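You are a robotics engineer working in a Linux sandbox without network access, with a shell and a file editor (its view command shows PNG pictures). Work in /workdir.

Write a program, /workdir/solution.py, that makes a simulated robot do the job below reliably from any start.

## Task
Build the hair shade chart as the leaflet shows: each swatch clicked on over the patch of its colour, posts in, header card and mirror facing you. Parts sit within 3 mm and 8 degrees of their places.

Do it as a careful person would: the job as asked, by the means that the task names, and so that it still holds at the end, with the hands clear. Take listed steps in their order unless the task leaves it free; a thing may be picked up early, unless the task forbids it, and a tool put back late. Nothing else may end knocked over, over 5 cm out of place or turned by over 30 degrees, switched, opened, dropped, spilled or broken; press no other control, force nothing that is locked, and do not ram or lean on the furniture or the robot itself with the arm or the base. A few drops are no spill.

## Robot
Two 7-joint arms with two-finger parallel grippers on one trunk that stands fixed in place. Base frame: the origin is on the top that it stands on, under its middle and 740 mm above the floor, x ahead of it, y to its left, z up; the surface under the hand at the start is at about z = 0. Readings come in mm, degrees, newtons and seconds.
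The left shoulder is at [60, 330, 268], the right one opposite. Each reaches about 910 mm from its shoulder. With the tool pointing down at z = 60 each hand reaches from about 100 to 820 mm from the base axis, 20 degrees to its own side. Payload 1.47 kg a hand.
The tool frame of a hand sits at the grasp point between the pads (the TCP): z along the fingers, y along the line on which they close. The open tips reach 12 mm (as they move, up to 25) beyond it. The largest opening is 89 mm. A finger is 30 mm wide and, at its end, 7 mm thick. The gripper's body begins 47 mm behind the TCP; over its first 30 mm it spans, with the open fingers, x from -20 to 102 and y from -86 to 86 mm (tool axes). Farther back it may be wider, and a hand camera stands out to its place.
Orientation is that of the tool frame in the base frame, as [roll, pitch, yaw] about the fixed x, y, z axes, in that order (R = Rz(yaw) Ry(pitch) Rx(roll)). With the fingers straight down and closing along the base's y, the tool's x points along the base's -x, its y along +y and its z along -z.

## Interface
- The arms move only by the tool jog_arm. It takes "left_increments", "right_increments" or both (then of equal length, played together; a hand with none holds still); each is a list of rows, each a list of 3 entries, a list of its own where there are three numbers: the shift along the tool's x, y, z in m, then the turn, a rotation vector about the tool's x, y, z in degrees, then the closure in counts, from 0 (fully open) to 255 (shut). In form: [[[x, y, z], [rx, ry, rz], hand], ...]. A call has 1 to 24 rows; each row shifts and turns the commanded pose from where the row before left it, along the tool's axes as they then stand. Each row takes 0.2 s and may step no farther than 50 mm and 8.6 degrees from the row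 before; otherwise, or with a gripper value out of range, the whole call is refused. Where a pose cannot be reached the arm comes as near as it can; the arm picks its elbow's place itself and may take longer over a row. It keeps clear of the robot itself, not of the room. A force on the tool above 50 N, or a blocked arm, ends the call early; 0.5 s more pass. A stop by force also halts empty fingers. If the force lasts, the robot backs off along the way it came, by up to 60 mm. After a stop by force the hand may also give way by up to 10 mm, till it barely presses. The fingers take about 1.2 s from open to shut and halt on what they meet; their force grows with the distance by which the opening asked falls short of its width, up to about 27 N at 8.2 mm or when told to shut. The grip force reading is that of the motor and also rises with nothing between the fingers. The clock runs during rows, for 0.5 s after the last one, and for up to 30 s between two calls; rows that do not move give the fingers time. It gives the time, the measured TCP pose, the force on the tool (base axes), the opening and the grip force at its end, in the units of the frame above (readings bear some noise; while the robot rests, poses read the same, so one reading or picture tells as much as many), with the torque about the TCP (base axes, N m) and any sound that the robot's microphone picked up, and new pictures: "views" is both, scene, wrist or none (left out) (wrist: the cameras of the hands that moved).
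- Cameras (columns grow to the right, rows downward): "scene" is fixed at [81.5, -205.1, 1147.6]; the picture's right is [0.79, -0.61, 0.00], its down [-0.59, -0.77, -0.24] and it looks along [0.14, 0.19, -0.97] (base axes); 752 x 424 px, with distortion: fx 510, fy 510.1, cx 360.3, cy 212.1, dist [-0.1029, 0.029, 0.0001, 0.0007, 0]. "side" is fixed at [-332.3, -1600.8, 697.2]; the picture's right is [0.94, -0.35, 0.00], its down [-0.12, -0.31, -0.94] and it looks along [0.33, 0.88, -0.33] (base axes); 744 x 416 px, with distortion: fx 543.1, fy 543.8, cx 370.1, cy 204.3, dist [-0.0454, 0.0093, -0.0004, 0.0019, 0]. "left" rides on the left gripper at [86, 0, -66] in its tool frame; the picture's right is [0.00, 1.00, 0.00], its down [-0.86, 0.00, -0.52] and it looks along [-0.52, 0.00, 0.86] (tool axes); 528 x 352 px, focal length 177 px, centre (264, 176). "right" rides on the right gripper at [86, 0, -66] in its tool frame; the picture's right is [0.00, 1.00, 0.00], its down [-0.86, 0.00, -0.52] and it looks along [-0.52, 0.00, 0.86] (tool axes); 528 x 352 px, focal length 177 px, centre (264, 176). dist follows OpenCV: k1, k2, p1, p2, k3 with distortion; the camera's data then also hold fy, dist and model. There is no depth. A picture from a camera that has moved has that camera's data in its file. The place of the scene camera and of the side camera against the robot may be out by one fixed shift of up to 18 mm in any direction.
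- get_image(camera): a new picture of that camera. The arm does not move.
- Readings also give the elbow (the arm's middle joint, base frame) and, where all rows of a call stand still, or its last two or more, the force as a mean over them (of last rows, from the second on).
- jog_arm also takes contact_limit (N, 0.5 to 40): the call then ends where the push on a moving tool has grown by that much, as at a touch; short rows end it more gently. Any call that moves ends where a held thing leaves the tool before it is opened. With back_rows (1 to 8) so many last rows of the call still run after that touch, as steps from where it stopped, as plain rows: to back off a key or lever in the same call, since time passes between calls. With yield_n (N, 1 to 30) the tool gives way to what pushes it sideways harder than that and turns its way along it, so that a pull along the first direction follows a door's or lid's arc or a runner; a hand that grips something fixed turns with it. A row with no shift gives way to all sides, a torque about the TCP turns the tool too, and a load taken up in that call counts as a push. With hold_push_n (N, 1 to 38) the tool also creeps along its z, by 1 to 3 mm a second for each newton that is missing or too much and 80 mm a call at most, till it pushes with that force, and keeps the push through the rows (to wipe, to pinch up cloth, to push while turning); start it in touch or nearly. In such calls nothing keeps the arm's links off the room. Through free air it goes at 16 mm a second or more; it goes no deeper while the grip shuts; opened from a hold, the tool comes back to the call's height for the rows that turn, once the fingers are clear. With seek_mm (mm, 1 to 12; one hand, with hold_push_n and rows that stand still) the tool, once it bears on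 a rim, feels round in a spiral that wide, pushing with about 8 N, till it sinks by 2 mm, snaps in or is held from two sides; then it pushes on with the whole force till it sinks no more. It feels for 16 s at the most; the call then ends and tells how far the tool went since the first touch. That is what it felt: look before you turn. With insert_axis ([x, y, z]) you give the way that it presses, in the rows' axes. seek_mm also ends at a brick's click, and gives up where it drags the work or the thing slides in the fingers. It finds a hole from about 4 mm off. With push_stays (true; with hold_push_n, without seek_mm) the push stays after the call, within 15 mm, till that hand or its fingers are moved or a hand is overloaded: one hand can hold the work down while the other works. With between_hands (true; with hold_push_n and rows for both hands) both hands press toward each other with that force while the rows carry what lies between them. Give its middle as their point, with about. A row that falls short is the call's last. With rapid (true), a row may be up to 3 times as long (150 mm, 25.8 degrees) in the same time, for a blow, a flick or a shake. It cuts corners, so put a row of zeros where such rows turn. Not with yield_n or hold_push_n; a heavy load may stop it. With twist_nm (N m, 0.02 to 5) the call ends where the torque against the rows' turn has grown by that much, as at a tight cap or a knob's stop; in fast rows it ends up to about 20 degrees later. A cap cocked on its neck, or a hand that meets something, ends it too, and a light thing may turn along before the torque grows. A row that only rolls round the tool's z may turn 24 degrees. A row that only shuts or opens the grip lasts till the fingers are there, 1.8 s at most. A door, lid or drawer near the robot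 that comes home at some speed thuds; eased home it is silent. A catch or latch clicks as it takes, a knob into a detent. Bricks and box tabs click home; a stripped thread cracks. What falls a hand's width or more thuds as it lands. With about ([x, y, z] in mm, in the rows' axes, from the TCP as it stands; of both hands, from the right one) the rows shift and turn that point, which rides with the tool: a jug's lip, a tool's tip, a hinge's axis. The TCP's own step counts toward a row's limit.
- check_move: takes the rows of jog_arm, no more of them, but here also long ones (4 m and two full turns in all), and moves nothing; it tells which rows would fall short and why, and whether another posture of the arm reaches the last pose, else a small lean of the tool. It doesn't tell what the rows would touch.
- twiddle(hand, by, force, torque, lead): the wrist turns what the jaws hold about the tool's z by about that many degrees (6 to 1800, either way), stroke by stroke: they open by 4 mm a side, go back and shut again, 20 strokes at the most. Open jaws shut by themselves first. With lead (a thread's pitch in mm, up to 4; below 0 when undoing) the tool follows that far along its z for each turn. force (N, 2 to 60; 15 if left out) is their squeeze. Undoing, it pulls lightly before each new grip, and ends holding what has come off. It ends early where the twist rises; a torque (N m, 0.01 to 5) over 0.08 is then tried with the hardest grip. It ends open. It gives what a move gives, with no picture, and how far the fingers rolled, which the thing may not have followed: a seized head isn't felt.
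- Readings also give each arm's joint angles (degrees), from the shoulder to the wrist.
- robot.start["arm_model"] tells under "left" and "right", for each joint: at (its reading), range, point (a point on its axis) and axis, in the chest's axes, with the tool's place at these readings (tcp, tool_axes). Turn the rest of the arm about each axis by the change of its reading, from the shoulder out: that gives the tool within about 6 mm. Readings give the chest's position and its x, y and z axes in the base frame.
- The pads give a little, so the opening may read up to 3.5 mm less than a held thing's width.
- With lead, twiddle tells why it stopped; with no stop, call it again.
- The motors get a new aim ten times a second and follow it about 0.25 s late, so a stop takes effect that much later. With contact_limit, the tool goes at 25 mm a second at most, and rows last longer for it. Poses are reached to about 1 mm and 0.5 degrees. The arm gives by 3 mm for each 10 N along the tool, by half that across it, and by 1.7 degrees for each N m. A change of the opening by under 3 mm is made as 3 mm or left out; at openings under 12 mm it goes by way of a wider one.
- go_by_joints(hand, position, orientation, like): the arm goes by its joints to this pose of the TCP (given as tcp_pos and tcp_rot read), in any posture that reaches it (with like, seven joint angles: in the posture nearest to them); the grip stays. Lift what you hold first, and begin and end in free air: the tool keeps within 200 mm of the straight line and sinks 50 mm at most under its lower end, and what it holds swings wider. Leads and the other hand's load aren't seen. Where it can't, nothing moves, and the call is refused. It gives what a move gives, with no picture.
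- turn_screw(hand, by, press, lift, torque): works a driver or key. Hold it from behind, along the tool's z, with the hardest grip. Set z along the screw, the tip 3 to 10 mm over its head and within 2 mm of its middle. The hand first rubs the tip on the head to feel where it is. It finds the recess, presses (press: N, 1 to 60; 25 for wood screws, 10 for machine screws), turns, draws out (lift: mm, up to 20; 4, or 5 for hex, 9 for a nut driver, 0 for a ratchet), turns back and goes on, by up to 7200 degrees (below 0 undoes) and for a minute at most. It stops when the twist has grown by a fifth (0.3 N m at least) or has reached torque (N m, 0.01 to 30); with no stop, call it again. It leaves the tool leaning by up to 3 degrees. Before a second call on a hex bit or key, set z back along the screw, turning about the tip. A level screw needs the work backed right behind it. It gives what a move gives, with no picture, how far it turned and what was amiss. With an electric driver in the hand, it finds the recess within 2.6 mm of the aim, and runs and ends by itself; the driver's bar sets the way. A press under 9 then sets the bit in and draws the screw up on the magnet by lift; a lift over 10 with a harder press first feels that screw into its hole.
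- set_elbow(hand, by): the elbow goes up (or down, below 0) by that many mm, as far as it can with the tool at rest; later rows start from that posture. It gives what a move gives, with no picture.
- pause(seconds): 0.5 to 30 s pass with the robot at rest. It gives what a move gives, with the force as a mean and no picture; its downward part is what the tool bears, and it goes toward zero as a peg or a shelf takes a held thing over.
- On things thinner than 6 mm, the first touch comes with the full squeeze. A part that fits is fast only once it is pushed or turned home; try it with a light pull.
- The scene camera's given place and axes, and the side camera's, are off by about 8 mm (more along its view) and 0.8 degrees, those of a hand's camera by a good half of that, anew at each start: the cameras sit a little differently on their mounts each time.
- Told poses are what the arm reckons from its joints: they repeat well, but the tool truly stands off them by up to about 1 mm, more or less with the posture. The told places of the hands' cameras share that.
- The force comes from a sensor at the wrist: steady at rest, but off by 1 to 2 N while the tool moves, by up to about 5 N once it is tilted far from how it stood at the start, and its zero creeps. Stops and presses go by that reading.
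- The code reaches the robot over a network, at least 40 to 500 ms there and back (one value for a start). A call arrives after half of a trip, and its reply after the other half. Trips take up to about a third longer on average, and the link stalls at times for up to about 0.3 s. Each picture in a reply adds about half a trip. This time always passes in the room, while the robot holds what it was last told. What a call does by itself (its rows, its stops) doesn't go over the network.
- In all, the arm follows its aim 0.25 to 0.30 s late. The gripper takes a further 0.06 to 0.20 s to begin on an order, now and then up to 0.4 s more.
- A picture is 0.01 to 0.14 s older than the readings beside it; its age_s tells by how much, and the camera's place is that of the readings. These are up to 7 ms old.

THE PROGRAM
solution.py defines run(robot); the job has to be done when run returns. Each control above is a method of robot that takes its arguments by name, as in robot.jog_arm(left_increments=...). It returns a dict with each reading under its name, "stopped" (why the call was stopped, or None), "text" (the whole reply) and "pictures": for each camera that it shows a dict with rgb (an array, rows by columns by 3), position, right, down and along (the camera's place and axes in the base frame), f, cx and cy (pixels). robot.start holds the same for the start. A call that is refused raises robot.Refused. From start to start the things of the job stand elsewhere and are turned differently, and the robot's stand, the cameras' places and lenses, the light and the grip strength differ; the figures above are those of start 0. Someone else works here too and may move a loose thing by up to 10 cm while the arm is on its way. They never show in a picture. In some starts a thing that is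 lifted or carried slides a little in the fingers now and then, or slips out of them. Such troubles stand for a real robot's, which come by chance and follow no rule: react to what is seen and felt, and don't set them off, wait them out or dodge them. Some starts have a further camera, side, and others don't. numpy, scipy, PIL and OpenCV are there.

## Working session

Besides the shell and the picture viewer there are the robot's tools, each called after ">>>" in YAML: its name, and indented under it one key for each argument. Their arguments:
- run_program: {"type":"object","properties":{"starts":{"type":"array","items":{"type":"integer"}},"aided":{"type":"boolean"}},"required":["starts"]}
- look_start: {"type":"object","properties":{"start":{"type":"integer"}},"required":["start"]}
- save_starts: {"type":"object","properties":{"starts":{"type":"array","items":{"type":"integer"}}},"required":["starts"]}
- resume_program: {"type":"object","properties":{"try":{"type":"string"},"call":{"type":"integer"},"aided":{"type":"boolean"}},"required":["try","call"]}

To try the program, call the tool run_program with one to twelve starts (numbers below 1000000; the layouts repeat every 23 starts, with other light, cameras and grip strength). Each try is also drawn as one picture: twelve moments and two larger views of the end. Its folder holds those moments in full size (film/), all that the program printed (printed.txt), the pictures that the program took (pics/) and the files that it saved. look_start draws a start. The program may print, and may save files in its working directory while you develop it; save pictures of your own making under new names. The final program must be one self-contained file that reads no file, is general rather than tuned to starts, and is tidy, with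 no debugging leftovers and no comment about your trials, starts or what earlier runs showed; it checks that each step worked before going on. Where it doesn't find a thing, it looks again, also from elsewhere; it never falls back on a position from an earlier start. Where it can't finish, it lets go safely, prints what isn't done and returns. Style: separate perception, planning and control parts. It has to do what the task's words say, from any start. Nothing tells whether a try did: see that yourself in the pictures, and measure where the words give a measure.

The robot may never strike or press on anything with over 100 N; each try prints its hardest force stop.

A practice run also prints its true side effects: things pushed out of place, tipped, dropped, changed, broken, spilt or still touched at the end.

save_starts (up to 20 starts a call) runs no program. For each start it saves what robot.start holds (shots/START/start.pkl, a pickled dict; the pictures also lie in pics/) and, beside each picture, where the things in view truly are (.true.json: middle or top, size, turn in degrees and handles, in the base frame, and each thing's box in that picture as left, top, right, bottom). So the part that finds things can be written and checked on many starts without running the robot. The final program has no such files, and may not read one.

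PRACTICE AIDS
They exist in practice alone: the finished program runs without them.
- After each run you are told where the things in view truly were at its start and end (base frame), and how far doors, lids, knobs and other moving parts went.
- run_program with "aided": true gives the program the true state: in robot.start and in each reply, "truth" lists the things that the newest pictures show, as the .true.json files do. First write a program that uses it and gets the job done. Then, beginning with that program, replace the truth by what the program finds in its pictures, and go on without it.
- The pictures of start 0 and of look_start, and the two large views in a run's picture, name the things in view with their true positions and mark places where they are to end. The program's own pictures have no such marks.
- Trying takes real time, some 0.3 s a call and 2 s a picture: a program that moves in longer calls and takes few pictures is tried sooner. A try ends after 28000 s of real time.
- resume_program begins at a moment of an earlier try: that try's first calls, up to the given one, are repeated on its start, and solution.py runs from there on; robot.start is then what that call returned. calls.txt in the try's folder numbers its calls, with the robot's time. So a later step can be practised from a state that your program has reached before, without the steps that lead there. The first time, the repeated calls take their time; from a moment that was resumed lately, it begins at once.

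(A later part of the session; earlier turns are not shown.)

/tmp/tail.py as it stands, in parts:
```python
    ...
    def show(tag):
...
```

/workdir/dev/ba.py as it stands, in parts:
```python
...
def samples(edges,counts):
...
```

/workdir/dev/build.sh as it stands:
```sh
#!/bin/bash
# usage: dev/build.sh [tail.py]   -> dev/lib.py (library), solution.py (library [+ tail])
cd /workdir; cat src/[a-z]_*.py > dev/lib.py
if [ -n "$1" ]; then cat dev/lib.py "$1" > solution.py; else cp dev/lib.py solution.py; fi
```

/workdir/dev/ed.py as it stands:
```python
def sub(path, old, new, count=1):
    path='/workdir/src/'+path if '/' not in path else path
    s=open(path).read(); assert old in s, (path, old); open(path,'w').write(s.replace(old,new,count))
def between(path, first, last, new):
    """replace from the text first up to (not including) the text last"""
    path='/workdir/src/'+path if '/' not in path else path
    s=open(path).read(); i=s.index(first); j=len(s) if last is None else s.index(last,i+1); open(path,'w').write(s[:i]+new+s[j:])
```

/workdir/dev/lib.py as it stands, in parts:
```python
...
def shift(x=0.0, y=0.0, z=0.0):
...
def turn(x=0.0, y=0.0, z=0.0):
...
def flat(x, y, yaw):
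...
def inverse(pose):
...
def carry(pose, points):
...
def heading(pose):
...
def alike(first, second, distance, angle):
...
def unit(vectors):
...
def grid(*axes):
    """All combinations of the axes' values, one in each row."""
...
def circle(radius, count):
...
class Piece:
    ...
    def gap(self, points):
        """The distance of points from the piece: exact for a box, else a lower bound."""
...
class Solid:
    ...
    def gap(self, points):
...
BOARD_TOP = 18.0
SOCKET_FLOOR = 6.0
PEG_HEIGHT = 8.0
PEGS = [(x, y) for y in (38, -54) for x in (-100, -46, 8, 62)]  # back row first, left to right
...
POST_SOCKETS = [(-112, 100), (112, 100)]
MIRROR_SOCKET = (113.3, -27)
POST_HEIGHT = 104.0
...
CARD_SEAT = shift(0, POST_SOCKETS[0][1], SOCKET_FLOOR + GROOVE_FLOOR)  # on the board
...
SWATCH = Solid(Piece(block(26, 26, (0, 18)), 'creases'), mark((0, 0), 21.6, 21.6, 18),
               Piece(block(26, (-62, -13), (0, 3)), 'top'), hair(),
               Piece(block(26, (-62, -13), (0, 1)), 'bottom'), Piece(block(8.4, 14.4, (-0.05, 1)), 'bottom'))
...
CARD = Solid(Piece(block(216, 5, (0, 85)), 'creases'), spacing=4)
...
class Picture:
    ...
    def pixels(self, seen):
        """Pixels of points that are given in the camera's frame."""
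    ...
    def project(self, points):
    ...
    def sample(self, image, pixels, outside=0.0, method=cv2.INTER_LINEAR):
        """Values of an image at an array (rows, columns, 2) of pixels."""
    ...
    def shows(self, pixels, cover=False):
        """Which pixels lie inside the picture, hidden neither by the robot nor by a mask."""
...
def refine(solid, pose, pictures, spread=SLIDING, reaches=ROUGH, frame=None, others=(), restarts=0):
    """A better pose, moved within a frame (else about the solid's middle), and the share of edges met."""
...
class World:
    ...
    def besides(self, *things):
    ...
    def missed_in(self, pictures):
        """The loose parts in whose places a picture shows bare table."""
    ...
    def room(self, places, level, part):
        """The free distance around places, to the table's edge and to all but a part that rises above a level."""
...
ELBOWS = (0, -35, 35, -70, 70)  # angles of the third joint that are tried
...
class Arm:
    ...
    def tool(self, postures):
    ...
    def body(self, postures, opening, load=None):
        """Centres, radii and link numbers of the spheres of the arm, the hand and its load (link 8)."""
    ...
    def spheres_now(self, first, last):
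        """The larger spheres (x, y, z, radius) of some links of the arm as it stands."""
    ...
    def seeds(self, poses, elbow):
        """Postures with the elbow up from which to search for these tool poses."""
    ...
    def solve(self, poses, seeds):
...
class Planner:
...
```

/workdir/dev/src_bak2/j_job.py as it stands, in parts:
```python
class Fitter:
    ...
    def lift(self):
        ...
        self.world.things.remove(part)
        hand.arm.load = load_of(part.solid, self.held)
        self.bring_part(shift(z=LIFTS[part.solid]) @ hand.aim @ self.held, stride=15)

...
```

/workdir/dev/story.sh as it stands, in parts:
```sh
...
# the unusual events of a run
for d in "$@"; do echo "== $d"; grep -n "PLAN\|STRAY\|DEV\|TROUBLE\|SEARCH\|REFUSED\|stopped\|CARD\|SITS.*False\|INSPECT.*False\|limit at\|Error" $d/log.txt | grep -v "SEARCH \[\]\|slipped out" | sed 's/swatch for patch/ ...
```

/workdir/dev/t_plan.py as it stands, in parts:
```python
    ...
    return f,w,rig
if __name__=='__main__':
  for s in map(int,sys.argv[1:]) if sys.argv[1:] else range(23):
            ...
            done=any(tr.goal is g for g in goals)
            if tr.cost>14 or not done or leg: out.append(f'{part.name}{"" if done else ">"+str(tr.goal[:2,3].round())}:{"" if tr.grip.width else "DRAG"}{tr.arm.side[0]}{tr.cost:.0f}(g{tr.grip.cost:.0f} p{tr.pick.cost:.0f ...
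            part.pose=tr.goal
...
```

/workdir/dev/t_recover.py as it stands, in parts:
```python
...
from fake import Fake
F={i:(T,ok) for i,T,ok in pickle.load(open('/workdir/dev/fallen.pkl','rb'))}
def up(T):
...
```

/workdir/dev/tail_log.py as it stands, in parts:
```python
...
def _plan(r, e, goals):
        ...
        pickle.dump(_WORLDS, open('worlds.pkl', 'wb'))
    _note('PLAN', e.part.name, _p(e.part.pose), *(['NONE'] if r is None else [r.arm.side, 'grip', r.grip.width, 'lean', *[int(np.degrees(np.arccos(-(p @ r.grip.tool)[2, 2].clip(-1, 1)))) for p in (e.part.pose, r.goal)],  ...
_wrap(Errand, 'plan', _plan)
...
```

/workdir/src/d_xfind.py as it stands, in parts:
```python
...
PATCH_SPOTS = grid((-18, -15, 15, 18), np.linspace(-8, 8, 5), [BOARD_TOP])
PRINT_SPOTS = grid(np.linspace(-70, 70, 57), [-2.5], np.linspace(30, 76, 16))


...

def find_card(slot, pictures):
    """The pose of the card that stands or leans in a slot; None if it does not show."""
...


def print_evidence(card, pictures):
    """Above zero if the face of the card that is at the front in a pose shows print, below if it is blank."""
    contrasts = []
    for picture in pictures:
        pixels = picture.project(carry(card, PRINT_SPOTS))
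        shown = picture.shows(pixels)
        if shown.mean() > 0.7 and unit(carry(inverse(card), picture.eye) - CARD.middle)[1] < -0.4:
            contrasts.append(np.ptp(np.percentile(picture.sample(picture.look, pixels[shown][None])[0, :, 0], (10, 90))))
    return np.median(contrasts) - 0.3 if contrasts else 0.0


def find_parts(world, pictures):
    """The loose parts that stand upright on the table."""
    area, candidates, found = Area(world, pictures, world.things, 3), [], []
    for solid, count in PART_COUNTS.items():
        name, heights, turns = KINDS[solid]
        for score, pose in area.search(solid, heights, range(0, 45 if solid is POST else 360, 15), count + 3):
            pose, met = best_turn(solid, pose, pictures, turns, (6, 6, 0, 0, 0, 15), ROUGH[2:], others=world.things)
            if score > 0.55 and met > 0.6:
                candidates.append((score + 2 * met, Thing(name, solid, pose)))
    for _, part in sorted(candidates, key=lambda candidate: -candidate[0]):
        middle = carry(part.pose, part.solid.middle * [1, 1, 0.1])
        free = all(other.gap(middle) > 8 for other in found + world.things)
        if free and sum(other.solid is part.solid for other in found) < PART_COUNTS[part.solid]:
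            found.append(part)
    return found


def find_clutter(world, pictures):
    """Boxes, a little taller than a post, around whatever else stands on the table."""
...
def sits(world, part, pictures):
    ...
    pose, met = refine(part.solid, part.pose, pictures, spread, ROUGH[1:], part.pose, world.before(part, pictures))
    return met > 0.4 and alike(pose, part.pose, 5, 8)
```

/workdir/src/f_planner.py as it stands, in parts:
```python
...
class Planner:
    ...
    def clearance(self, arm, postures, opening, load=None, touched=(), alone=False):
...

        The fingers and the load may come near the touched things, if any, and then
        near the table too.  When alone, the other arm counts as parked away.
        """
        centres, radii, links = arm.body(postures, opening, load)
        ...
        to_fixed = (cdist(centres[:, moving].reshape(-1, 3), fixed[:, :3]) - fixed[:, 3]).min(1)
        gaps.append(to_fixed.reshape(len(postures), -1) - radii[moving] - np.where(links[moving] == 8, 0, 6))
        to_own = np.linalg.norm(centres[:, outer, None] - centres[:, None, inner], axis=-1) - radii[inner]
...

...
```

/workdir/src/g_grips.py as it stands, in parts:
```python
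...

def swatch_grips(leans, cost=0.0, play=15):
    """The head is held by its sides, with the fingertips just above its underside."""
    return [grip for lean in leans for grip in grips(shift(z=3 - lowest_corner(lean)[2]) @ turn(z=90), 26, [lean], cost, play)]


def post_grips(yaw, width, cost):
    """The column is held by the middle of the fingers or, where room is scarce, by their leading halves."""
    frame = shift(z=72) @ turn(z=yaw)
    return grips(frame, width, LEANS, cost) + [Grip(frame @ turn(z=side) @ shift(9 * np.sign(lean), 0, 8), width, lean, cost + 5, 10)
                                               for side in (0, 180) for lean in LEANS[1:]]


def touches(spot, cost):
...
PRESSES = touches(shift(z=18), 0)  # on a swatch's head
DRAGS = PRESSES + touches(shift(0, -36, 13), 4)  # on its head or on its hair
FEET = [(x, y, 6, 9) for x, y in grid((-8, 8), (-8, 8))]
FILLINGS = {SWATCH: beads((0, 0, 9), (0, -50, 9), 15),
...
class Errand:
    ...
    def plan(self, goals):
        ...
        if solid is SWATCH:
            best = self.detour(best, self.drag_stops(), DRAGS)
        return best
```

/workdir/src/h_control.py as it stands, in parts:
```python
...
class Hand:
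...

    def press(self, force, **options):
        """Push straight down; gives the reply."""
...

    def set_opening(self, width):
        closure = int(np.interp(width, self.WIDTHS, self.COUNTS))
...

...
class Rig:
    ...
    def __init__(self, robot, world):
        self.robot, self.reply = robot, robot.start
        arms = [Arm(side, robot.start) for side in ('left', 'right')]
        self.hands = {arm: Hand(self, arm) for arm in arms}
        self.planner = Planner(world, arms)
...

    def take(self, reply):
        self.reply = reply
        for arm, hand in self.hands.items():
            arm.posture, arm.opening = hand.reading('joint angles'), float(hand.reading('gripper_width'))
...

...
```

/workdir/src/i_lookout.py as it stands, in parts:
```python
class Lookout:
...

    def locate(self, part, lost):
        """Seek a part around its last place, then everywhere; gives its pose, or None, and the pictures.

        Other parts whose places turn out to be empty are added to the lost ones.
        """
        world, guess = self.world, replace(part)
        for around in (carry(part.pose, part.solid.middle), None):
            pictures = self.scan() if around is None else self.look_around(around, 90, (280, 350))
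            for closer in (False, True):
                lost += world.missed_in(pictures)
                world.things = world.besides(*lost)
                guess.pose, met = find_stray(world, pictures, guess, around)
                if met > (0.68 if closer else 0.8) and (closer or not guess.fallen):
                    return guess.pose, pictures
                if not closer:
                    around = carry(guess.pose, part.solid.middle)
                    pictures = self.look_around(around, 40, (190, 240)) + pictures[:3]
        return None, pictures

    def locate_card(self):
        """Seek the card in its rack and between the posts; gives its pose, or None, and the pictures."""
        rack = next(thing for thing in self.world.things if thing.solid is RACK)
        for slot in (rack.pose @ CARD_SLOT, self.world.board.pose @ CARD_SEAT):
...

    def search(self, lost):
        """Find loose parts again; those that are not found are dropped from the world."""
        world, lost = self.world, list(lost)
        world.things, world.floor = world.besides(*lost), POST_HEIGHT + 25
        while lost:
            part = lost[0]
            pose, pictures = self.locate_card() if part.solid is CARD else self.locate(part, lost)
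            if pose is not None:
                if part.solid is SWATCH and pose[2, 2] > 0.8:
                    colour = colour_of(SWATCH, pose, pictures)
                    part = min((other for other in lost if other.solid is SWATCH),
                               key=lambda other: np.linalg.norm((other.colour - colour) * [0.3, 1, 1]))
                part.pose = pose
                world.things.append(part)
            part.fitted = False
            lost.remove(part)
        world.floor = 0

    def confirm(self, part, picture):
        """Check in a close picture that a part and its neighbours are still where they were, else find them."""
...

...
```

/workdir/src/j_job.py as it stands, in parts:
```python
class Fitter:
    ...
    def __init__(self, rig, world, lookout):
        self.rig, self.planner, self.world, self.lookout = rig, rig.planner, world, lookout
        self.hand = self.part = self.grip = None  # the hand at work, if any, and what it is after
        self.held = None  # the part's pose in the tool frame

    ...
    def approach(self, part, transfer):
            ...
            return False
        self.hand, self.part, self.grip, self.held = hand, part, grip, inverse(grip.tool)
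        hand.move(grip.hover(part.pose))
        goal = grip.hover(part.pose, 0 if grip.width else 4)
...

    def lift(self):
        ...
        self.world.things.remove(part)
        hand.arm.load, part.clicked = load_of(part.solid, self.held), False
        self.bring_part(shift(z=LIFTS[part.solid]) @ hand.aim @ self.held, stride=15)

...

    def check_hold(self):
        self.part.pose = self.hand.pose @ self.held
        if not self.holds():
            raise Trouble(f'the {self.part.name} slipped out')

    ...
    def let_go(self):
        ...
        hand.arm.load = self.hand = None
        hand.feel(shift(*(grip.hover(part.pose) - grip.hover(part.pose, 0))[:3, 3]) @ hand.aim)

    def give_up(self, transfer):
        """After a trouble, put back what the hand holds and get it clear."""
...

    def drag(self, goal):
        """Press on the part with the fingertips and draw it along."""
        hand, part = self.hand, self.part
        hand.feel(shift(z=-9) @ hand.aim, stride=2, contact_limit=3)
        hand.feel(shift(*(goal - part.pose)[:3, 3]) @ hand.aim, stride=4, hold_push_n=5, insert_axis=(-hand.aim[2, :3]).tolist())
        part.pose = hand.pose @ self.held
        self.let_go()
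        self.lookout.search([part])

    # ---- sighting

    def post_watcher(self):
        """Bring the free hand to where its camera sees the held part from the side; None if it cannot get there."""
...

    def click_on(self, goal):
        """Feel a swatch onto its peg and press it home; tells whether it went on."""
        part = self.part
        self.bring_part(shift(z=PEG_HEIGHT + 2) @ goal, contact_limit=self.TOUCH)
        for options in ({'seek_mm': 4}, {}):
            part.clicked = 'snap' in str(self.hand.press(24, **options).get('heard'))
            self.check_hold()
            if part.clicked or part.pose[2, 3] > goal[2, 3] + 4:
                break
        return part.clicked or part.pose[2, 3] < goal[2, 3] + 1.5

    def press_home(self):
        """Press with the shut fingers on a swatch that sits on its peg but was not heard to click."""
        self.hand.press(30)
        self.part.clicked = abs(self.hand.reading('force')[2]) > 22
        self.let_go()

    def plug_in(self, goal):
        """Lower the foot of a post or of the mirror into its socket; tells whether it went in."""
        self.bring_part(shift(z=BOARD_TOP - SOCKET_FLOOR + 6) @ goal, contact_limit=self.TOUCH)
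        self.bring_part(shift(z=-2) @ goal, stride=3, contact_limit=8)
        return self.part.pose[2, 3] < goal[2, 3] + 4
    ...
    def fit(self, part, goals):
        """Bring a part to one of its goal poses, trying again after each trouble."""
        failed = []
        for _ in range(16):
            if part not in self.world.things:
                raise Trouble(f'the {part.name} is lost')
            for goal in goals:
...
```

View /tmp/s.png

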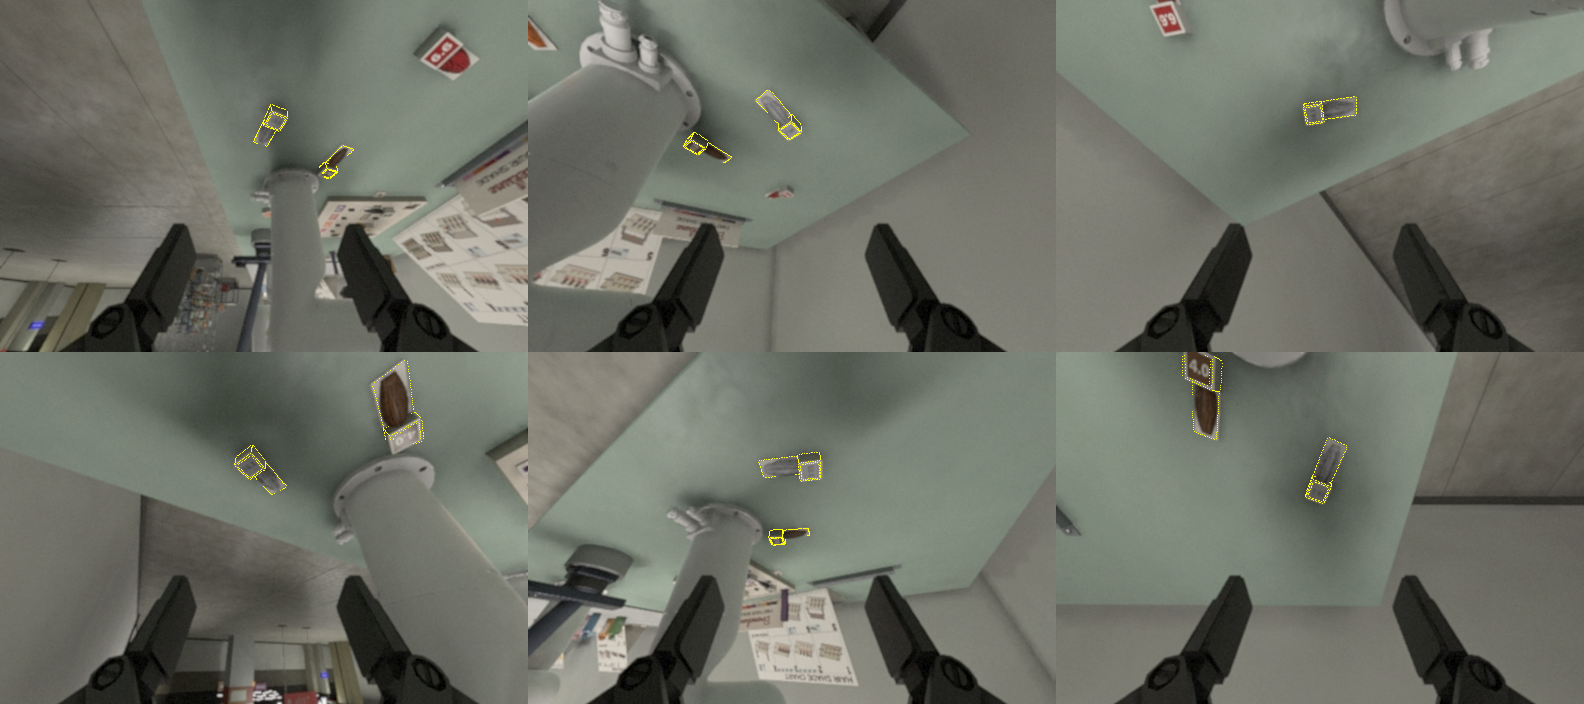

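```bash
cd /workdir && cat > /tmp/e.py <<'E'
import sys; sys.path.insert(0,'/workdir/dev')
from ed import *
# ---- card print
sub('d_xfind.py',"PRINT_SPOTS = grid(np.linspace(-70, 70, 57), [-2.5], np.linspace(30, 76, 16))\n",
"""SCRIPT_SPOTS = grid(range(-58, 59, 2), [-2.5], range(51, 68, 2))  # where the card has its red script
MARGIN_SPOTS = grid([*range(-97, -76, 2), *range(77, 98, 2)], [-2.5], range(51, 68, 2))
""")
between('d_xfind.py','def find_card','def find_parts','''def print_evidence(card, pictures):
    """Above zero if the face of the card that is at the front in a pose shows print, below if it is blank.

    The script is darker and redder than the margins beside it.
    """
    contrasts = []
    for picture in pictures:
        patches = [picture.project(carry(card, spots)) for spots in (SCRIPT_SPOTS, MARGIN_SPOTS)]
        facing = unit(carry(inverse(card), picture.eye) - CARD.middle)[1] < -0.25
        if facing and all(picture.shows(pixels).mean() > 0.45 for pixels in patches):
            script, margins = (picture.sample(picture.look, pixels[picture.shows(pixels)][None])[0] for pixels in patches)
            contrasts.append((script.mean(0) - np.median(margins, 0)) @ (-1, 2, 0))
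    return np.median(contrasts) - 0.16 if contrasts else 0.0


def face_up(card, pictures):
    """The card's pose or its twin, turned about the upright, whichever has the print in front; None if neither face shows."""
    evidence = print_evidence(card, pictures) - print_evidence(card @ turn(z=180), pictures)
    return card @ turn(z=180 * (evidence < 0)) if abs(evidence) > 0.05 else None


def find_card(slot, pictures):
    """The pose of the card that stands or leans in a slot; None if it does not show."""
    pose, met = max((refine(CARD, slot @ shift(y=aside) @ turn(x=lean), pictures, (4, 2, 0, 4, 0, 1), frame=slot)
                     for aside, lean in grid((-2, 2), (-6, -3, 0, 3, 6))), key=itemgetter(1))
    return face_up(pose, pictures) if met > 0.5 else None


''')
sub('d_xfind.py',"    return met > 0.4 and alike(pose, part.pose, 5, 8)",
"""    reversed_card = part.solid is CARD and print_evidence(pose, pictures) < print_evidence(pose @ turn(z=180), pictures)
    return met > 0.4 and alike(pose, part.pose, 5, 8) and not reversed_card""")
# ---- pressing, sounds
between('h_control.py','    def press(self','    def set_opening','''    def push(self, force, steps, **options):
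        """Play rows while pushing straight down, then aim at where the hand has come to; gives the last upward force."""
        reply = self.jog(steps, hold_push_n=force, insert_axis=(-self.aim[2, :3]).tolist(), **options)
        reached, self.aim = self.reading('force')[2], self.pose
        if not reply['stopped']:
            self.go_by_joints(self.arm.posture)
        return reached

    def press(self, force, **options):
        return self.push(force, np.zeros((8, 6)), **options)

''')
sub('h_control.py',"        self.robot, self.reply = robot, robot.start\n","        self.robot, self.reply = robot, robot.start\n        self.sounds = ''  # what has been heard since this was last cleared\n")
sub('h_control.py',"        self.reply = reply\n","        self.reply, self.sounds = reply, self.sounds + str(reply.get('heard', ''))\n")
sub('j_job.py',"        hand.arm.load, part.clicked = load_of(part.solid, self.held), False\n","        hand.arm.load, self.rig.sounds = load_of(part.solid, self.held), ''\n")
sub('j_job.py','''    def check_hold(self):
        self.part.pose = self.hand.pose @ self.held
''','''    def listen(self):
        self.part.clicked = self.rig.sounds.rfind('snap') > self.rig.sounds.rfind('pop')

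    def check_hold(self):
        self.part.pose = self.hand.pose @ self.held
        self.listen()
''')
sub('j_job.py','''grip.hover(part.pose, 0))[:3, 3]) @ hand.aim)
''','''grip.hover(part.pose, 0))[:3, 3]) @ hand.aim)
        self.listen()
''')
between('j_job.py','    def drag(self','    # ---- sighting','''    def drag(self, goal):
        """Press on the part with the fingertips and draw it along."""
        hand, part, start = self.hand, self.part, self.part.pose
        hand.feel(shift(z=-9) @ hand.aim, stride=2, contact_limit=3)
        hand.push(5, np.tile(np.r_[(goal - start)[:3, 3] @ hand.aim[:3, :3], 0, 0, 0] / 20, (20, 1)))
        part.pose = hand.pose @ self.held
        self.let_go()
        self.lookout.search([part])
        if alike(part.pose, start, 5, 5):
            raise Trouble(f'the {part.name} did not follow the fingers')

''')
between('j_job.py','    def click_on(self','    def plug_in','''    def click_on(self, goal):
        """Lower a swatch onto its peg, feeling for it if need be, and press it home; tells whether it went on."""
        def height():
            self.check_hold()
            return self.part.pose[2, 3] - goal[2, 3]

        self.bring_part(shift(z=PEG_HEIGHT + 2) @ goal, contact_limit=self.TOUCH)
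        self.bring_part(shift(z=-1) @ goal, stride=2, contact_limit=self.TOUCH)
        if height() > PEG_HEIGHT / 2:
            self.hand.press(24, seek_mm=4)
        if height() < PEG_HEIGHT / 2 and not self.part.clicked:
            self.hand.press(24)
        return height() < 1.5 or self.part.clicked

    def press_home(self):
        """Press with the shut fingers on a swatch that sits on its peg but was not heard to click."""
        pressed = abs(self.hand.press(30)) > 22
        self.let_go()
        self.part.clicked = pressed

''')
sub('j_job.py',"        self.hand, self.part, self.grip, self.held = hand, part, grip, inverse(grip.tool)\n","        self.hand, self.part, self.grip, self.held, self.rig.sounds = hand, part, grip, inverse(grip.tool), ''\n")
sub('j_job.py',"        hand.arm.load, self.rig.sounds = load_of(part.solid, self.held), ''\n","        hand.arm.load = load_of(part.solid, self.held)\n")
sub('j_job.py','''        failed = []
        for _ in range(16):
''','''        failed = []
        self.lookout.search([part] if part not in self.world.things else [])
        for _ in range(16):
''')
# ---- search
sub('i_lookout.py',"rig, rig.planner, world\n","rig, rig.planner, world\n        self.missing = []  # parts that were sought in vain\n")
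between('i_lookout.py','    def locate(self','    def locate_card','''    def locate(self, part, lost):
        """Seek a part around its last place, then everywhere; gives its pose, or None, and the pictures.

        A faint find counts if both searches make it.  Other parts whose places turn
        out to be empty are added to the lost ones.
        """
        world, guess, faint = self.world, replace(part), []
        for around in (carry(part.pose, part.solid.middle), None):
            pictures = self.scan() if around is None else self.look_around(around, 90, (280, 350))
            for closer in (False, True):
                lost += world.missed_in(pictures)
                world.things = world.besides(*lost)
                guess.pose, met = find_stray(world, pictures, guess, around)
                if met > (0.68 if closer else 0.8) and (closer or not guess.fallen):
                    return guess.pose, pictures
                if not closer:
                    around = carry(guess.pose, part.solid.middle)
                    pictures = self.look_around(around, 40, (190, 240)) + pictures[:3]
            faint += [guess.pose] * bool(met > 0.5)
        return guess.pose if len(faint) == 2 and alike(*faint, 4, 8) else None, pictures

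''')
between('i_lookout.py','    def search(self','    def confirm','''    def search(self, lost):
        """Find loose parts again; those that are not found are dropped from the world."""
        world, lost = self.world, list(lost)
        world.things, world.floor = world.besides(*lost), POST_HEIGHT + 25
        while lost:
            part = lost[0]
            pose, pictures = self.locate_card() if part.solid is CARD else self.locate(part, lost)
            if pose is not None and part.solid is SWATCH and pose[2, 2] > 0.8:
                colour = colour_of(SWATCH, pose, pictures)
                part = min((other for other in lost + self.missing if other.solid is SWATCH),
                           key=lambda other: np.linalg.norm((other.colour - colour) * [0.3, 1, 1]))
            lost, self.missing = ([other for other in parts if other is not part] for parts in (lost, self.missing))
            part.pose, part.fitted = part.pose if pose is None else pose, False
            (self.missing if pose is None else world.things).append(part)
        world.floor = 0

''')
# ---- tail grips
between('g_grips.py','def swatch_grips','def post_grips','''def swatch_grips(leans, cost=0.0, play=15):
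    """The head is held by its sides, with the fingertips just above its underside."""
    return [grip for lean in leans for grip in grips(shift(z=3 - lowest_corner(lean)[2]) @ turn(z=90), 26, [lean], cost, play)]


def tail_grips(cost):
    """The tab under the hair is held by its edges, with the lowest corners of the fingers."""
    return [Grip(shift(0, along, 1.5) @ turn(z=yaw) @ shift(*-lowest_corner(lean)), 26, lean, cost, 10)
            for along in (-32, -46) for yaw in (90, -90) for lean in LEANS]


''')
sub('g_grips.py',"DRAGS = PRESSES + touches(shift(0, -36, 13), 4)  # on its head or on its hair\n","TAIL_GRIPS = tail_grips(cost=6)  # only to take a swatch out of a tight spot\n")
sub('g_grips.py',"            best = self.detour(best, self.drag_stops(), DRAGS)\n","            best = self.detour(best, self.free_stops(), TAIL_GRIPS, goals)\n            best = self.detour(best, self.drag_stops(), PRESSES)\n")
E
python /tmp/e.py && dev/build.sh dev/tail_log.py && cat dev/t_plan2.py; grep -h "DRAG" runs/02[2-5]*/log.txt | cut -c1-140
```

```text
from t_plan import *
cases=[(3,'brown'),(5,'orange'),(6,'silver'),(7,'gold'),(8,'pink'),(10,'orange'),(11,'brown'),(12,'black'),(12,'brown'),(15,'silver')]
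ims=[]
for s,n in cases:
    f,w,rig=setup(s); pl=rig.planner; part=[t for t in w.things if t.name==n][0]
    res=[]
    for arm in pl.arms:
        for gi,g in enumerate(GRIPS[SWATCH]):
            top,bottom=g.hover(part.pose),g.hover(part.pose,0)
            tools=np.array([shift(*share*(top-bottom)[:3,3])@bottom for share in (1,.7,.45,.2,0)])
            for e in ELBOWS:
                q,good=arm.solve(tools,arm.seeds(tools,e))
                if good.all():
                    c=pl.clearance(arm,q,g.opening,None,(part,w.board),alone=True)
                    res.append((c.min(),arm,gi,e,q,c))
    res.sort(key=lambda r:-r[0])
    print(s,n,part.pose[:2,3].round(),round(heading(part.pose)),len(res))
    for c,arm,gi,e,q,cc in res[:2]:
        g=GRIPS[SWATCH][gi]; k=cc.argmin(); C,R,L=arm.body(q[k:k+1],g.opening); C=C[0]
        per={t.name:(t.solid.gap(carry(inverse(t.pose),C))-R)[L>=3].min() for t in w.things if t is not part}
        per['mast']=(cdist(C,MAST[:,:3])-MAST[:,3]-R[:,None])[L>=3].min(); o=pl.other(arm).spheres_now(1); per['other']=(cdist(C,o[:,:3])-o[:,3]-R[:,None])[L>=3].min()
        per['own']=(cdist(C[L>=5],C[L<=2])-R[L<=2]-R[L>=5,None]).min(); per['wall']=(-(C[:,:2]@w.walls[:,:2].T+w.walls[:,2]).max(1)-R)[L>=3].min()
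        print('   ',arm.side,'lean',LEANS[gi//2],gi%2,'elbow',e,cc.round(1),{k:round(float(v),1) for k,v in per.items() if v<14},'slack',arm.slack(q).min().round())
PLAN swatch for patch 2 [ 80.5 435.4   0. ] h170.3 t0.0 left grip 116 DRAG cost 16.7 = g9.4 p6.8 q0.2 -> [137.1 492.    0. ] h170.3 t0.0
PLAN swatch for patch 2 [ 94.3 449.    0. ] h169.1 t0.0 left grip 116 DRAG cost 15.2 = g9.4 p5.3 q0.1 -> [168.2 479.6   0. ] h169.1 t0.0
PLAN swatch for patch 4 [ 40.7 457.5   0. ] h-20.1 t0.0 left grip 81 DRAG cost 14.5 = g11.1 p3.1 q0.0 -> [ 10.1 531.4   0. ] h-20.1 t0.0
PLAN swatch for patch 4 [409.3 416.9   0. ] h-14.3 t0.0 left grip 31 DRAG cost 3.9 = g0.0 p0.0 q3.0 -> [354.3 416.9   0. ] h-14.3 t0.0
PLAN swatch for patch 4 [393.7 226.8   0. ] h14.4 t0.0 right grip 26 DRAG cost 1.6 = g0.0 p0.0 q0.0 -> [337.1 283.4   0. ] h14.4 t0.0
PLAN swatch for patch 5 [ 48.9 -66.3   0. ] h-3.5 t0.0 left grip 83 DRAG cost 5.0 = g4.0 p0.0 q0.0 -> [  -7.7 -122.9    0. ] h-3.5 t0.0
PLAN swatch for patch 8 [  74.3 -241.9    0. ] h171.4 t0.0 left grip 85 DRAG cost 8.1 = g4.0 p2.7 q0.0 -> [  17.7 -185.3    0. ] h171.4 t0.0
PLAN swatch for patch 3 [ 539.9 -521.     0. ] h-122.3 t0.0 right grip 101 DRAG cost 6.9 = g5.6 p0.0 q0.0 -> [ 483.3 -464.4    0. ] h-122.3 
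PLAN swatch for patch 6 [215.7 299.5   0. ] h-142.1 t0.0 right grip 33 DRAG cost 1.6 = g0.0 p0.0 q0.0 -> [215.7 329.5   0. ] h-142.1 t0.0
PLAN swatch for patch 5 [282.4  90.   18. ] h-90.0 t0.0 right grip 0 lean 0 0 DRAG cost 1.2 = g0.0 p0.0 q0.0 -> [282.4  90.   18. ] h-90.0 t
PLAN swatch for patch 2 [374.9  36.1  18. ] h-90.0 t0.0 left grip 0 lean 0 0 DRAG cost 1.1 = g0.0 p0.0 q0.0 -> [374.9  36.1  18. ] h-90.0 t0
PLAN swatch for patch 4 [374.9 -71.9  18. ] h-90.0 t0.0 right grip 0 lean 0 0 DRAG cost 1.0 = g0.0 p0.0 q0.0 -> [374.9 -71.9  18. ] h-90.0 t
PLAN swatch for patch 5 [282.9  90.   18. ] h-90.0 t0.0 right grip 0 lean 0 0 DRAG cost 1.2 = g0.0 p0.0 q0.0 -> [282.9  90.   18. ] h-90.0 t
PLAN swatch for patch 6 [431.3 218.4  23.2] h-111.3 t22.9 left grip 0 lean 0 0 DRAG cost 1.2 = g0.0 p0.2 q0.0 -> [403.6 229.9  23.2] h-111.3
PLAN swatch for patch 6 [430.4 219.1  22.6] h-115.6 t20.8 left grip 0 lean 0 0 DRAG cost 1.5 = g0.0 p0.5 q0.0 -> [402.6 230.5  22.6] h-115.6
PLAN swatch for patch 6 [430.4 219.3  22.7] h-116.3 t20.2 left grip 0 lean 0 0 DRAG cost 1.3 = g0.0 p0.3 q0.0 -> [402.7 230.7  22.7] h-116.3
PLAN swatch for patch 6 [430.5 219.3  22.7] h-116.9 t20.5 left grip 0 lean 0 0 DRAG cost 1.3 = g0.0 p0.3 q0.0 -> [402.8 230.8  22.7] h-116.9
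PLAN swatch for patch 6 [216.  299.2   0. ] h-142.0 t0.0 right grip 0 lean 14 14 DRAG cost 3.2 = g1.6 p0.0 q0.0 -> [216.  379.2   0. ] h-142
PLAN swatch for patch 6 [216.6 300.    0. ] h-142.1 t0.0 right grip 0 lean 14 14 DRAG cost 3.2 = g1.6 p0.0 q0.0 -> [216.6 380.    0. ] h-142
PLAN swatch for patch 4 [297.  206.8   0. ] h-110.3 t0.0 right grip 0 lean 0 0 DRAG cost 1.5 = g0.0 p0.0 q0.0 -> [266.4 280.7   0. ] h-110.3
PLAN swatch for patch 7 [427.1 467.9   0. ] h7.2 t0.0 left grip 0 lean 0 0 DRAG cost 3.7 = g0.0 p0.8 q1.9 -> [347.1 467.9   0. ] h7.2 t0.0
PLAN swatch for patch 2 [ 82.8 434.    0. ] h170.6 t0.0 left grip 0 lean 28 28 DRAG cost 16.9 = g9.4 p6.9 q0.3 -> [139.4 490.6   0. ] h170.6
PLAN swatch for patch 4 [ 39.1 459.5   0. ] h-19.7 t0.0 left grip 0 lean 40 40 DRAG cost 14.3 = g11.1 p2.9 q0.0 -> [  8.4 533.4   0. ] h-19.
PLAN swatch for patch 2 [124.8 395.4   0. ] h159.2 t0.0 left grip 0 lean 40 40 DRAG cost 18.8 = g15.1 p3.4 q0.0 -> [155.4 469.3   0. ] h159.
PLAN swatch for patch 2 [125.5 394.9   0. ] h159.0 t0.0 left grip 0 lean 40 40 DRAG cost 18.8 = g15.1 p3.5 q0.0 -> [156.1 468.8   0. ] h159.
PLAN swatch for patch 2 [125.6 394.5   0. ] h159.4 t0.0 left grip 0 lean 40 40 DRAG cost 18.8 = g15.1 p3.5 q0.0 -> [156.2 468.4   0. ] h159.
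PLAN swatch for patch 4 [ 96.4 455.3   0. ] h-9.3 t0.0 left grip 0 lean 40 40 DRAG cost 15.6 = g11.1 p4.2 q0.0 -> [ 96.4 535.3   0. ] h-9.3 
PLAN swatch for patch 4 [409.3 418.4   0. ] h-13.3 t0.0 left grip 0 lean 0 0 DRAG cost 5.1 = g0.0 p1.2 q3.0 -> [354.3 418.4   0. ] h-13.3 t0
PLAN swatch for patch 5 [ 142.7 -311.1    0. ] h103.3 t0.0 left grip 0 lean 28 28 DRAG cost 11.1 = g9.4 p0.0 q0.0 -> [ 216.6 -280.5    0. ] 
```

```bash
cd /workdir && cat > dev/t_mover.py <<'E'
from t_plan import *
from multiprocessing import Pool
def chain(rig,part,goals):
    out=[]
    for leg in range(4):
        tr=Errand(rig.planner,part).plan(goals)
        if tr is None: return out+['NONE']
        done=any(tr.goal is g for g in goals)
        out.append(('drag' if not tr.grip.width else 'tail' if tr.grip in TAIL_GRIPS else 'ok' if done else 'stop')+f'{tr.cost:.0f}')
        part.pose=tr.goal
        if done: return out
    return out+['LOOP']
def one(a):
    s,N,seed=a; cv2.setNumThreads(1)
    f,w,rig=setup(s); b=w.board.pose; rng=np.random.default_rng(s+100*seed); res=[]
    by=lambda n:[t for t in w.things if t.name==n]
    jobs=[(by(n)[0],[b@shift(*p,BOARD_TOP)]) for n,p in zip(names,PEGS) if by(n)]
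    jobs+=[(t,[b@shift(*p,SOCKET_FLOOR)@turn(z=a) for a in (0,180)]) for t,p in zip(by('post'),POST_SOCKETS)]
    jobs+=[(by('card')[0],[b@CARD_SEAT]),(by('mirror')[0],[b@shift(*MIRROR_SOCKET,SOCKET_FLOOR)])]
    for part,goals in jobs:
        home=part.pose
        for k in range(N+1 if part.solid is not CARD else 1):
            while k:
                mid=shift(*carry(home,part.solid.middle))
                pose=shift(*unit(rng.normal(size=2))*rng.uniform(50,100))@mid@turn(z=rng.uniform(-30,30))@inverse(mid)@home
                pts=carry(pose,part.solid.samples[::3,:3])
                if Errand.room_around(type('E',(),dict(planner=rig.planner,world=w,part=part)),pts).min()>8: break
            part.pose=pose if k else home; start=part.pose
            res.append((s,part.name,k,start,chain(rig,part,goals)))
        part.pose=goals[0]
    return res
if __name__=='__main__':
    N,seed=int(sys.argv[1]),int(sys.argv[2]); R=[]
    with Pool(2) as pool:
        for res in pool.imap(one,[(s,N,seed) for s in range(23)]):
            R+=res
            for s,n,k,start,c in res:
                if c[-1] in('NONE','LOOP') or (not k and len(c)>1): print(s,n,k,start[:2,3].round(),round(heading(start)),c,flush=True)
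    pickle.dump(R,open('/tmp/mover.pkl','wb'))
    from collections import Counter
    print(Counter(' '.join(re.sub(r'\d','',x) for x in r[4]) for r in R if r[2]))
E
cd dev && time OMP_NUM_THREADS=1 OPENBLAS_NUM_THREADS=1 timeout 570 python t_mover.py 2 0
```

```text
multiprocessing.pool.RemoteTraceback: 
"""
Traceback (most recent call last):
  File "/workdir/dev/t_mover.py", line 15, in one
    f,w,rig=setup(s); b=w.board.pose; rng=np.random.default_rng(s+100*seed); res=[]
            ~~~~~^^^
  File "/workdir/dev/t_plan.py", line 6, in setup
    f=Fake(s,lib); w=World(); rig=Rig(f,w)
  File "/workdir/dev/fake.py", line 8, in __init__
    s.start=pickle.load(open(f'shots/{n}/start.pkl','rb')); s.d=dict(s.start); s.L=lib; s.arms={k:lib.Arm(k,s.start) for k in('left','right')}; s.n=0
                        ~~~~^^^^^^^^^^^^^^^^^^^^^^^^^^^^^
FileNotFoundError: [Errno 2] No such file or directory: 'shots/0/start.pkl'
"""

The above exception was the direct cause of the following exception:

Traceback (most recent call last):
  File "/workdir/dev/t_mover.py", line 35, in <module>
    for res in pool.imap(one,[(s,N,seed) for s in range(23)]):
               ~~~~~~~~~^^^^^^^^^^^^^^^^^^^^^^^^^^^^^^^^^^^^^
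FileNotFoundError: [Errno 2] No such file or directory: 'shots/0/start.pkl'

real	0m0.581s
user	0m0.464s
sys	0m0.076s
```

```bash
cd /workdir && time OMP_NUM_THREADS=1 OPENBLAS_NUM_THREADS=1 timeout 570 python dev/t_mover.py 2 0
```

```text
2 gold 0 [  31. -197.] -61 ['drag18', 'ok5']
3 brown 0 [162. 447.] -7 ['drag15', 'ok7']
4 black 0 [387. -66.] 84 ['drag3', 'ok1']
5 black 1 [-126.   52.] 95 ['NONE']
5 red 0 [627. 345.] -74 ['stop8', 'ok3']
5 orange 0 [210. 472.] 95 ['stop10', 'ok7']
5 pink 1 [  41. -251.] -153 ['NONE']
6 silver 0 [160. 360.] 12 ['drag21', 'ok3']
7 gold 0 [ 539. -520.] -122 ['tail9', 'ok3']
7 post 2 [ 225. -375.] 107 ['NONE']
8 pink 0 [ 187. -335.] 85 ['stop3', 'ok1']
9 red 0 [217. 300.] -142 ['tail19', 'ok11']
10 silver 0 [298. 208.] -110 ['tail7', 'ok2']
10 orange 0 [428. 469.] 7 ['drag7', 'ok2']
11 brown 0 [ 82. 434.] 171 ['tail18', 'ok3']
12 black 0 [ 11. -94.] 22 ['stop3', 'ok7']
12 brown 0 [209. 373.] 133 ['stop12', 'ok3']
12 silver 0 [ 40. 457.] -20 ['drag21', 'ok7']
15 silver 0 [409. 418.] -13 ['drag5', 'ok2']
17 purple 0 [ 143. -313.] 104 ['NONE']
20 purple 0 [ 49. -67.] -4 ['tail7', 'ok13']
20 pink 0 [  73. -242.] 171 ['tail16', 'ok7']
21 pink 1 [ 129. -268.] 50 ['NONE']
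real	9m30.010s
user	0m0.396s
sys	0m0.047s
```

```bash
cd /workdir && cat > dev/t_why.py <<'E'
from t_plan import *
def prepare(s,name,pose=None,index=0):
    f,w,rig=setup(s); b=w.board.pose
    by=lambda n:[t for t in w.things if t.name==n]
    jobs=[(by(n)[0],[b@shift(*p,BOARD_TOP)]) for n,p in zip(names,PEGS) if by(n)]
    jobs+=[(t,[b@shift(*p,SOCKET_FLOOR)@turn(z=a) for a in (0,180)]) for t,p in zip(by('post'),POST_SOCKETS)]
    jobs+=[(by('card')[0],[b@CARD_SEAT]),(by('mirror')[0],[b@shift(*MIRROR_SOCKET,SOCKET_FLOOR)])]
    for part,goals in jobs:
        if part is by(name)[index]: break
        part.pose=goals[0]
    if pose is not None: part.pose=pose
    return w,rig,part,goals
def why(w,rig,part,choices,n=3):
    pl=rig.planner; res=[]
    for arm in pl.arms:
        for g in choices:
            top,bottom=g.hover(part.pose),g.hover(part.pose,0)
            tools=np.array([shift(*share*(top-bottom)[:3,3])@bottom for share in (1,.7,.45,.2,0)])
            for e in ELBOWS:
                q,good=arm.solve(tools,arm.seeds(tools,e))
                if good.all():
                    c=pl.clearance(arm,q,g.opening,None,(part,),alone=True); res.append((c.min(),arm,g,e,q,c))
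    res.sort(key=lambda r:-r[0])
    for c,arm,g,e,q,cc in res[:n]:
        k=cc.argmin(); C,R,L=arm.body(q[k:k+1],g.opening); C=C[0]
        per={t.name:(t.solid.gap(carry(inverse(t.pose),C))-R)[L>=3].min() for t in w.things if t is not part}
        per['trunk']=(cdist(C,pl.trunk[:,:3])-pl.trunk[:,3]-R[:,None])[L>=3].min(); o=pl.other(arm).spheres_now(0,1); per['other']=(cdist(C,o[:,:3])-o[:,3]-R[:,None])[L>=3].min()
        per['own']=(cdist(C[L>=5],C[L<=2])-R[L<=2]-R[L>=5,None]).min(); per['wall']=(-(C[:,:2]@w.walls[:,:2].T+w.walls[:,2]).max(1)-R)[L>=3].min()
        print('   ',arm.side,'tool z',g.tool[:3,2].round(2),'elbow',e,cc.round(1),{k:round(float(v),1) for k,v in per.items() if v<14},'slack',arm.slack(q).min().round(), 'room',pl.room(arm,q[::2],pl.parkings(pl.other(arm))).min(1).max().round())
def plot(w,rig,part,r=170):
    im=np.full((400,400,3),255,np.uint8); c=part.pose[:2,3]; S=200/r
    px=lambda P:np.c_[200-(P[:,1]-c[1])*S,200-(P[:,0]-c[0])*S].astype(np.int32)
    for t in w.things:
        for p in t.solid.pieces: cv2.polylines(im,[cv2.convexHull(px(carry(t.pose,p.corners)))],True,(0,0,255) if t is part else (0,0,0))
    for x,y,z,rad in rig.planner.trunk:
        if z<220: cv2.circle(im,tuple(map(int,px(np.array([[x,y]]))[0])),int(rad*S),(255,0,0))
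    return im
if __name__=='__main__':
    ims=[]
    for s,n,pose,i in ((17,'purple',None,0),(5,'pink',flat(41,-251,-153),0),(21,'pink',flat(129,-268,50),0),(7,'post',flat(225,-375,107),0),(6,'silver',None,0),(12,'silver',None,0)):
        w,rig,part,goals=prepare(s,n,pose,i); print(s,n); ims.append(plot(w,rig,part))
        for ch in ((GRIPS[SWATCH],TAIL_GRIPS,PRESSES) if part.solid is SWATCH else (GRIPS[part.solid],)): why(w,rig,part,ch,1)
    sheet(ims,'/tmp/s.png',3)
E
OMP_NUM_THREADS=1 python dev/t_why.py
```

```text
17 purple
    left tool z [ 0.    0.79 -0.62] elbow -70 [ 4.3 -1.5 -9.5 -8.1 -9.4] {'trunk': -3.5} slack 36.0 room 96.0
    left tool z [-0.    0.79 -0.62] elbow -70 [45.3 37.3 32.5 25.4 23.9] {} slack 35.0 room 141.0
    left tool z [-0.45  0.45 -0.77] elbow -35 [ -1.2  -6.8 -15.6 -17.2 -16.6] {'mirror': -14.2, 'trunk': -9.1} slack 68.0 room 105.0
5 pink
    right tool z [ 0.    0.64 -0.77] elbow -35 [ 9.8  4.8 -1.6 -0.8 -0.8] {'trunk': 4.4, 'own': 13.9} slack 11.0 room 301.0
    left tool z [ 0.    0.26 -0.97] elbow 0 [23.  19.3 20.6 19.5 19.2] {} slack 38.0 room -15.0
    left tool z [-0.45  0.45 -0.77] elbow 35 [ 8.6  4.6 -2.7 -2.2 -3.4] {'trunk': 2.6, 'other': 11.1} slack 76.0 room -6.0
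21 pink
    left tool z [-0.   -0.79 -0.62] elbow 0 [-21.8 -20.7 -25.5 -32.8 -31.3] {'trunk': -23.8, 'other': -11.5} slack 36.0 room 42.0
    right tool z [ 0.    0.64 -0.77] elbow 35 [ 5.4  1.5 -4.8 -4.2 -3.5] {'trunk': 1.2} slack 10.0 room 365.0
    left tool z [-0.45 -0.45 -0.77] elbow 35 [ 9.6  3.2 -4.3 -3.9 -5.1] {'trunk': 0.9} slack 51.0 room 68.0
7 post
    right tool z [ 0.    0.64 -0.77] elbow 70 [26.6 18.1 11.1  4.4  1.8] {'mirror': 1.8} slack 27.0 room 311.0
6 silver
    right tool z [ 0.    0.79 -0.62] elbow 0 [-21.1 -19.2 -22.9 -32.2 -32.4] {'trunk': -23.4, 'other': 0.7} slack 38.0 room 89.0
    right tool z [-0.    0.79 -0.62] elbow 35 [12.7  5.3 -0.2  0.8  0.2] {'trunk': 5.8} slack 30.0 room 111.0
    left tool z [-0.45  0.45 -0.77] elbow 0 [18.9 12.   5.4  5.8  4.7] {'trunk': 10.7} slack 10.0 room 430.0
12 silver
    left tool z [-0.   -0.64 -0.77] elbow -70 [10.2 29.6 32.1 24.9  3.1] {} slack 19.0 room 428.0
    left tool z [ 0.   -0.64 -0.77] elbow 35 [16.6  8.1  2.4  2.9  1.6] {'trunk': 9.5, 'own': 8.1} slack 11.0 room 410.0
    left tool z [ 0.64 -0.   -0.77] elbow -35 [39.1 38.2 34.4 35.  30.2] {} slack 11.0 room 347.0
```

View /tmp/s.png

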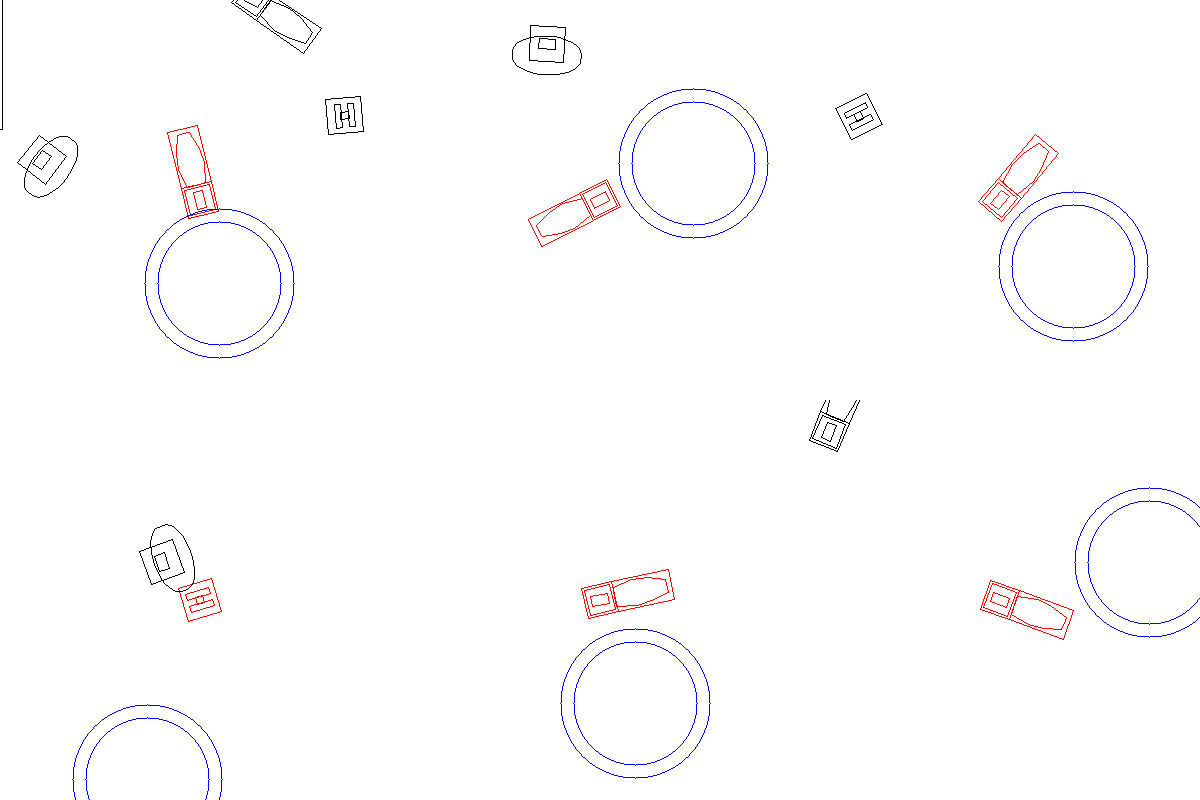

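```bash
cd /workdir && cat > /tmp/e.py <<'E'
import sys; sys.path.insert(0,'/workdir/dev')
from ed import *
sub('f_planner.py',"radii[moving] - np.where(links[moving] == 8, 0, 6))","radii[moving] - np.where(links[moving] == 8, -15 * bool(touched), 6))")
sub('f_planner.py',"""        The fingers and the load may come near the touched things, if any, and then
        near the table too.  When alone, the other arm counts as parked away.""","""        The fingers and the load may come near the touched things, if any, and then
        near the table too, and the load near the trunk.  When alone, the other arm
        counts as parked away.""")
sub('g_grips.py',"TAIL_GRIPS = tail_grips(cost=6)","DRAGS = PRESSES + touches(shift(0, -32, 14), 14)  # on its head or on its hair\nTAIL_GRIPS = tail_grips(cost=6)")
sub('g_grips.py',"self.drag_stops(), PRESSES)","self.drag_stops(), DRAGS)")
sub('/workdir/dev/tail_log.py',"'' if r.grip.width else 'DRAG'","'TAIL' if r.grip in TAIL_GRIPS else '' if r.grip.width else 'DRAG'")
sub('/workdir/dev/story.sh',"DRAG|NONE","DRAG|NONE|TAIL")
E
python /tmp/e.py && dev/build.sh dev/tail_log.py && cat > /tmp/v.py <<'E'
import sys; sys.path.insert(0,'/workdir/dev')
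from t_why import *
from t_mover import chain
for s,n,pose,i in ((17,'purple',None,0),(5,'pink',flat(41,-251,-153),0),(21,'pink',flat(129,-268,50),0),(7,'post',flat(225,-375,107),0),(6,'silver',None,0),(12,'silver',None,0),(12,'brown',flat(124.8,395.4,159),0)):
    w,rig,part,goals=prepare(s,n,pose,i); t=time.time(); print(s,n,chain(rig,part,goals),round(time.time()-t))
E
OMP_NUM_THREADS=1 python /tmp/v.py
```

```text
17 purple ['tail11', 'ok3'] 4
5 pink ['drag34', 'stop9', 'ok3'] 13
21 pink ['NONE'] 9
7 post ['NONE'] 3
6 silver ['drag21', 'ok3'] 9
12 silver ['drag21', 'ok7'] 9
12 brown ['drag30', 'stop11', 'ok3'] 19
```

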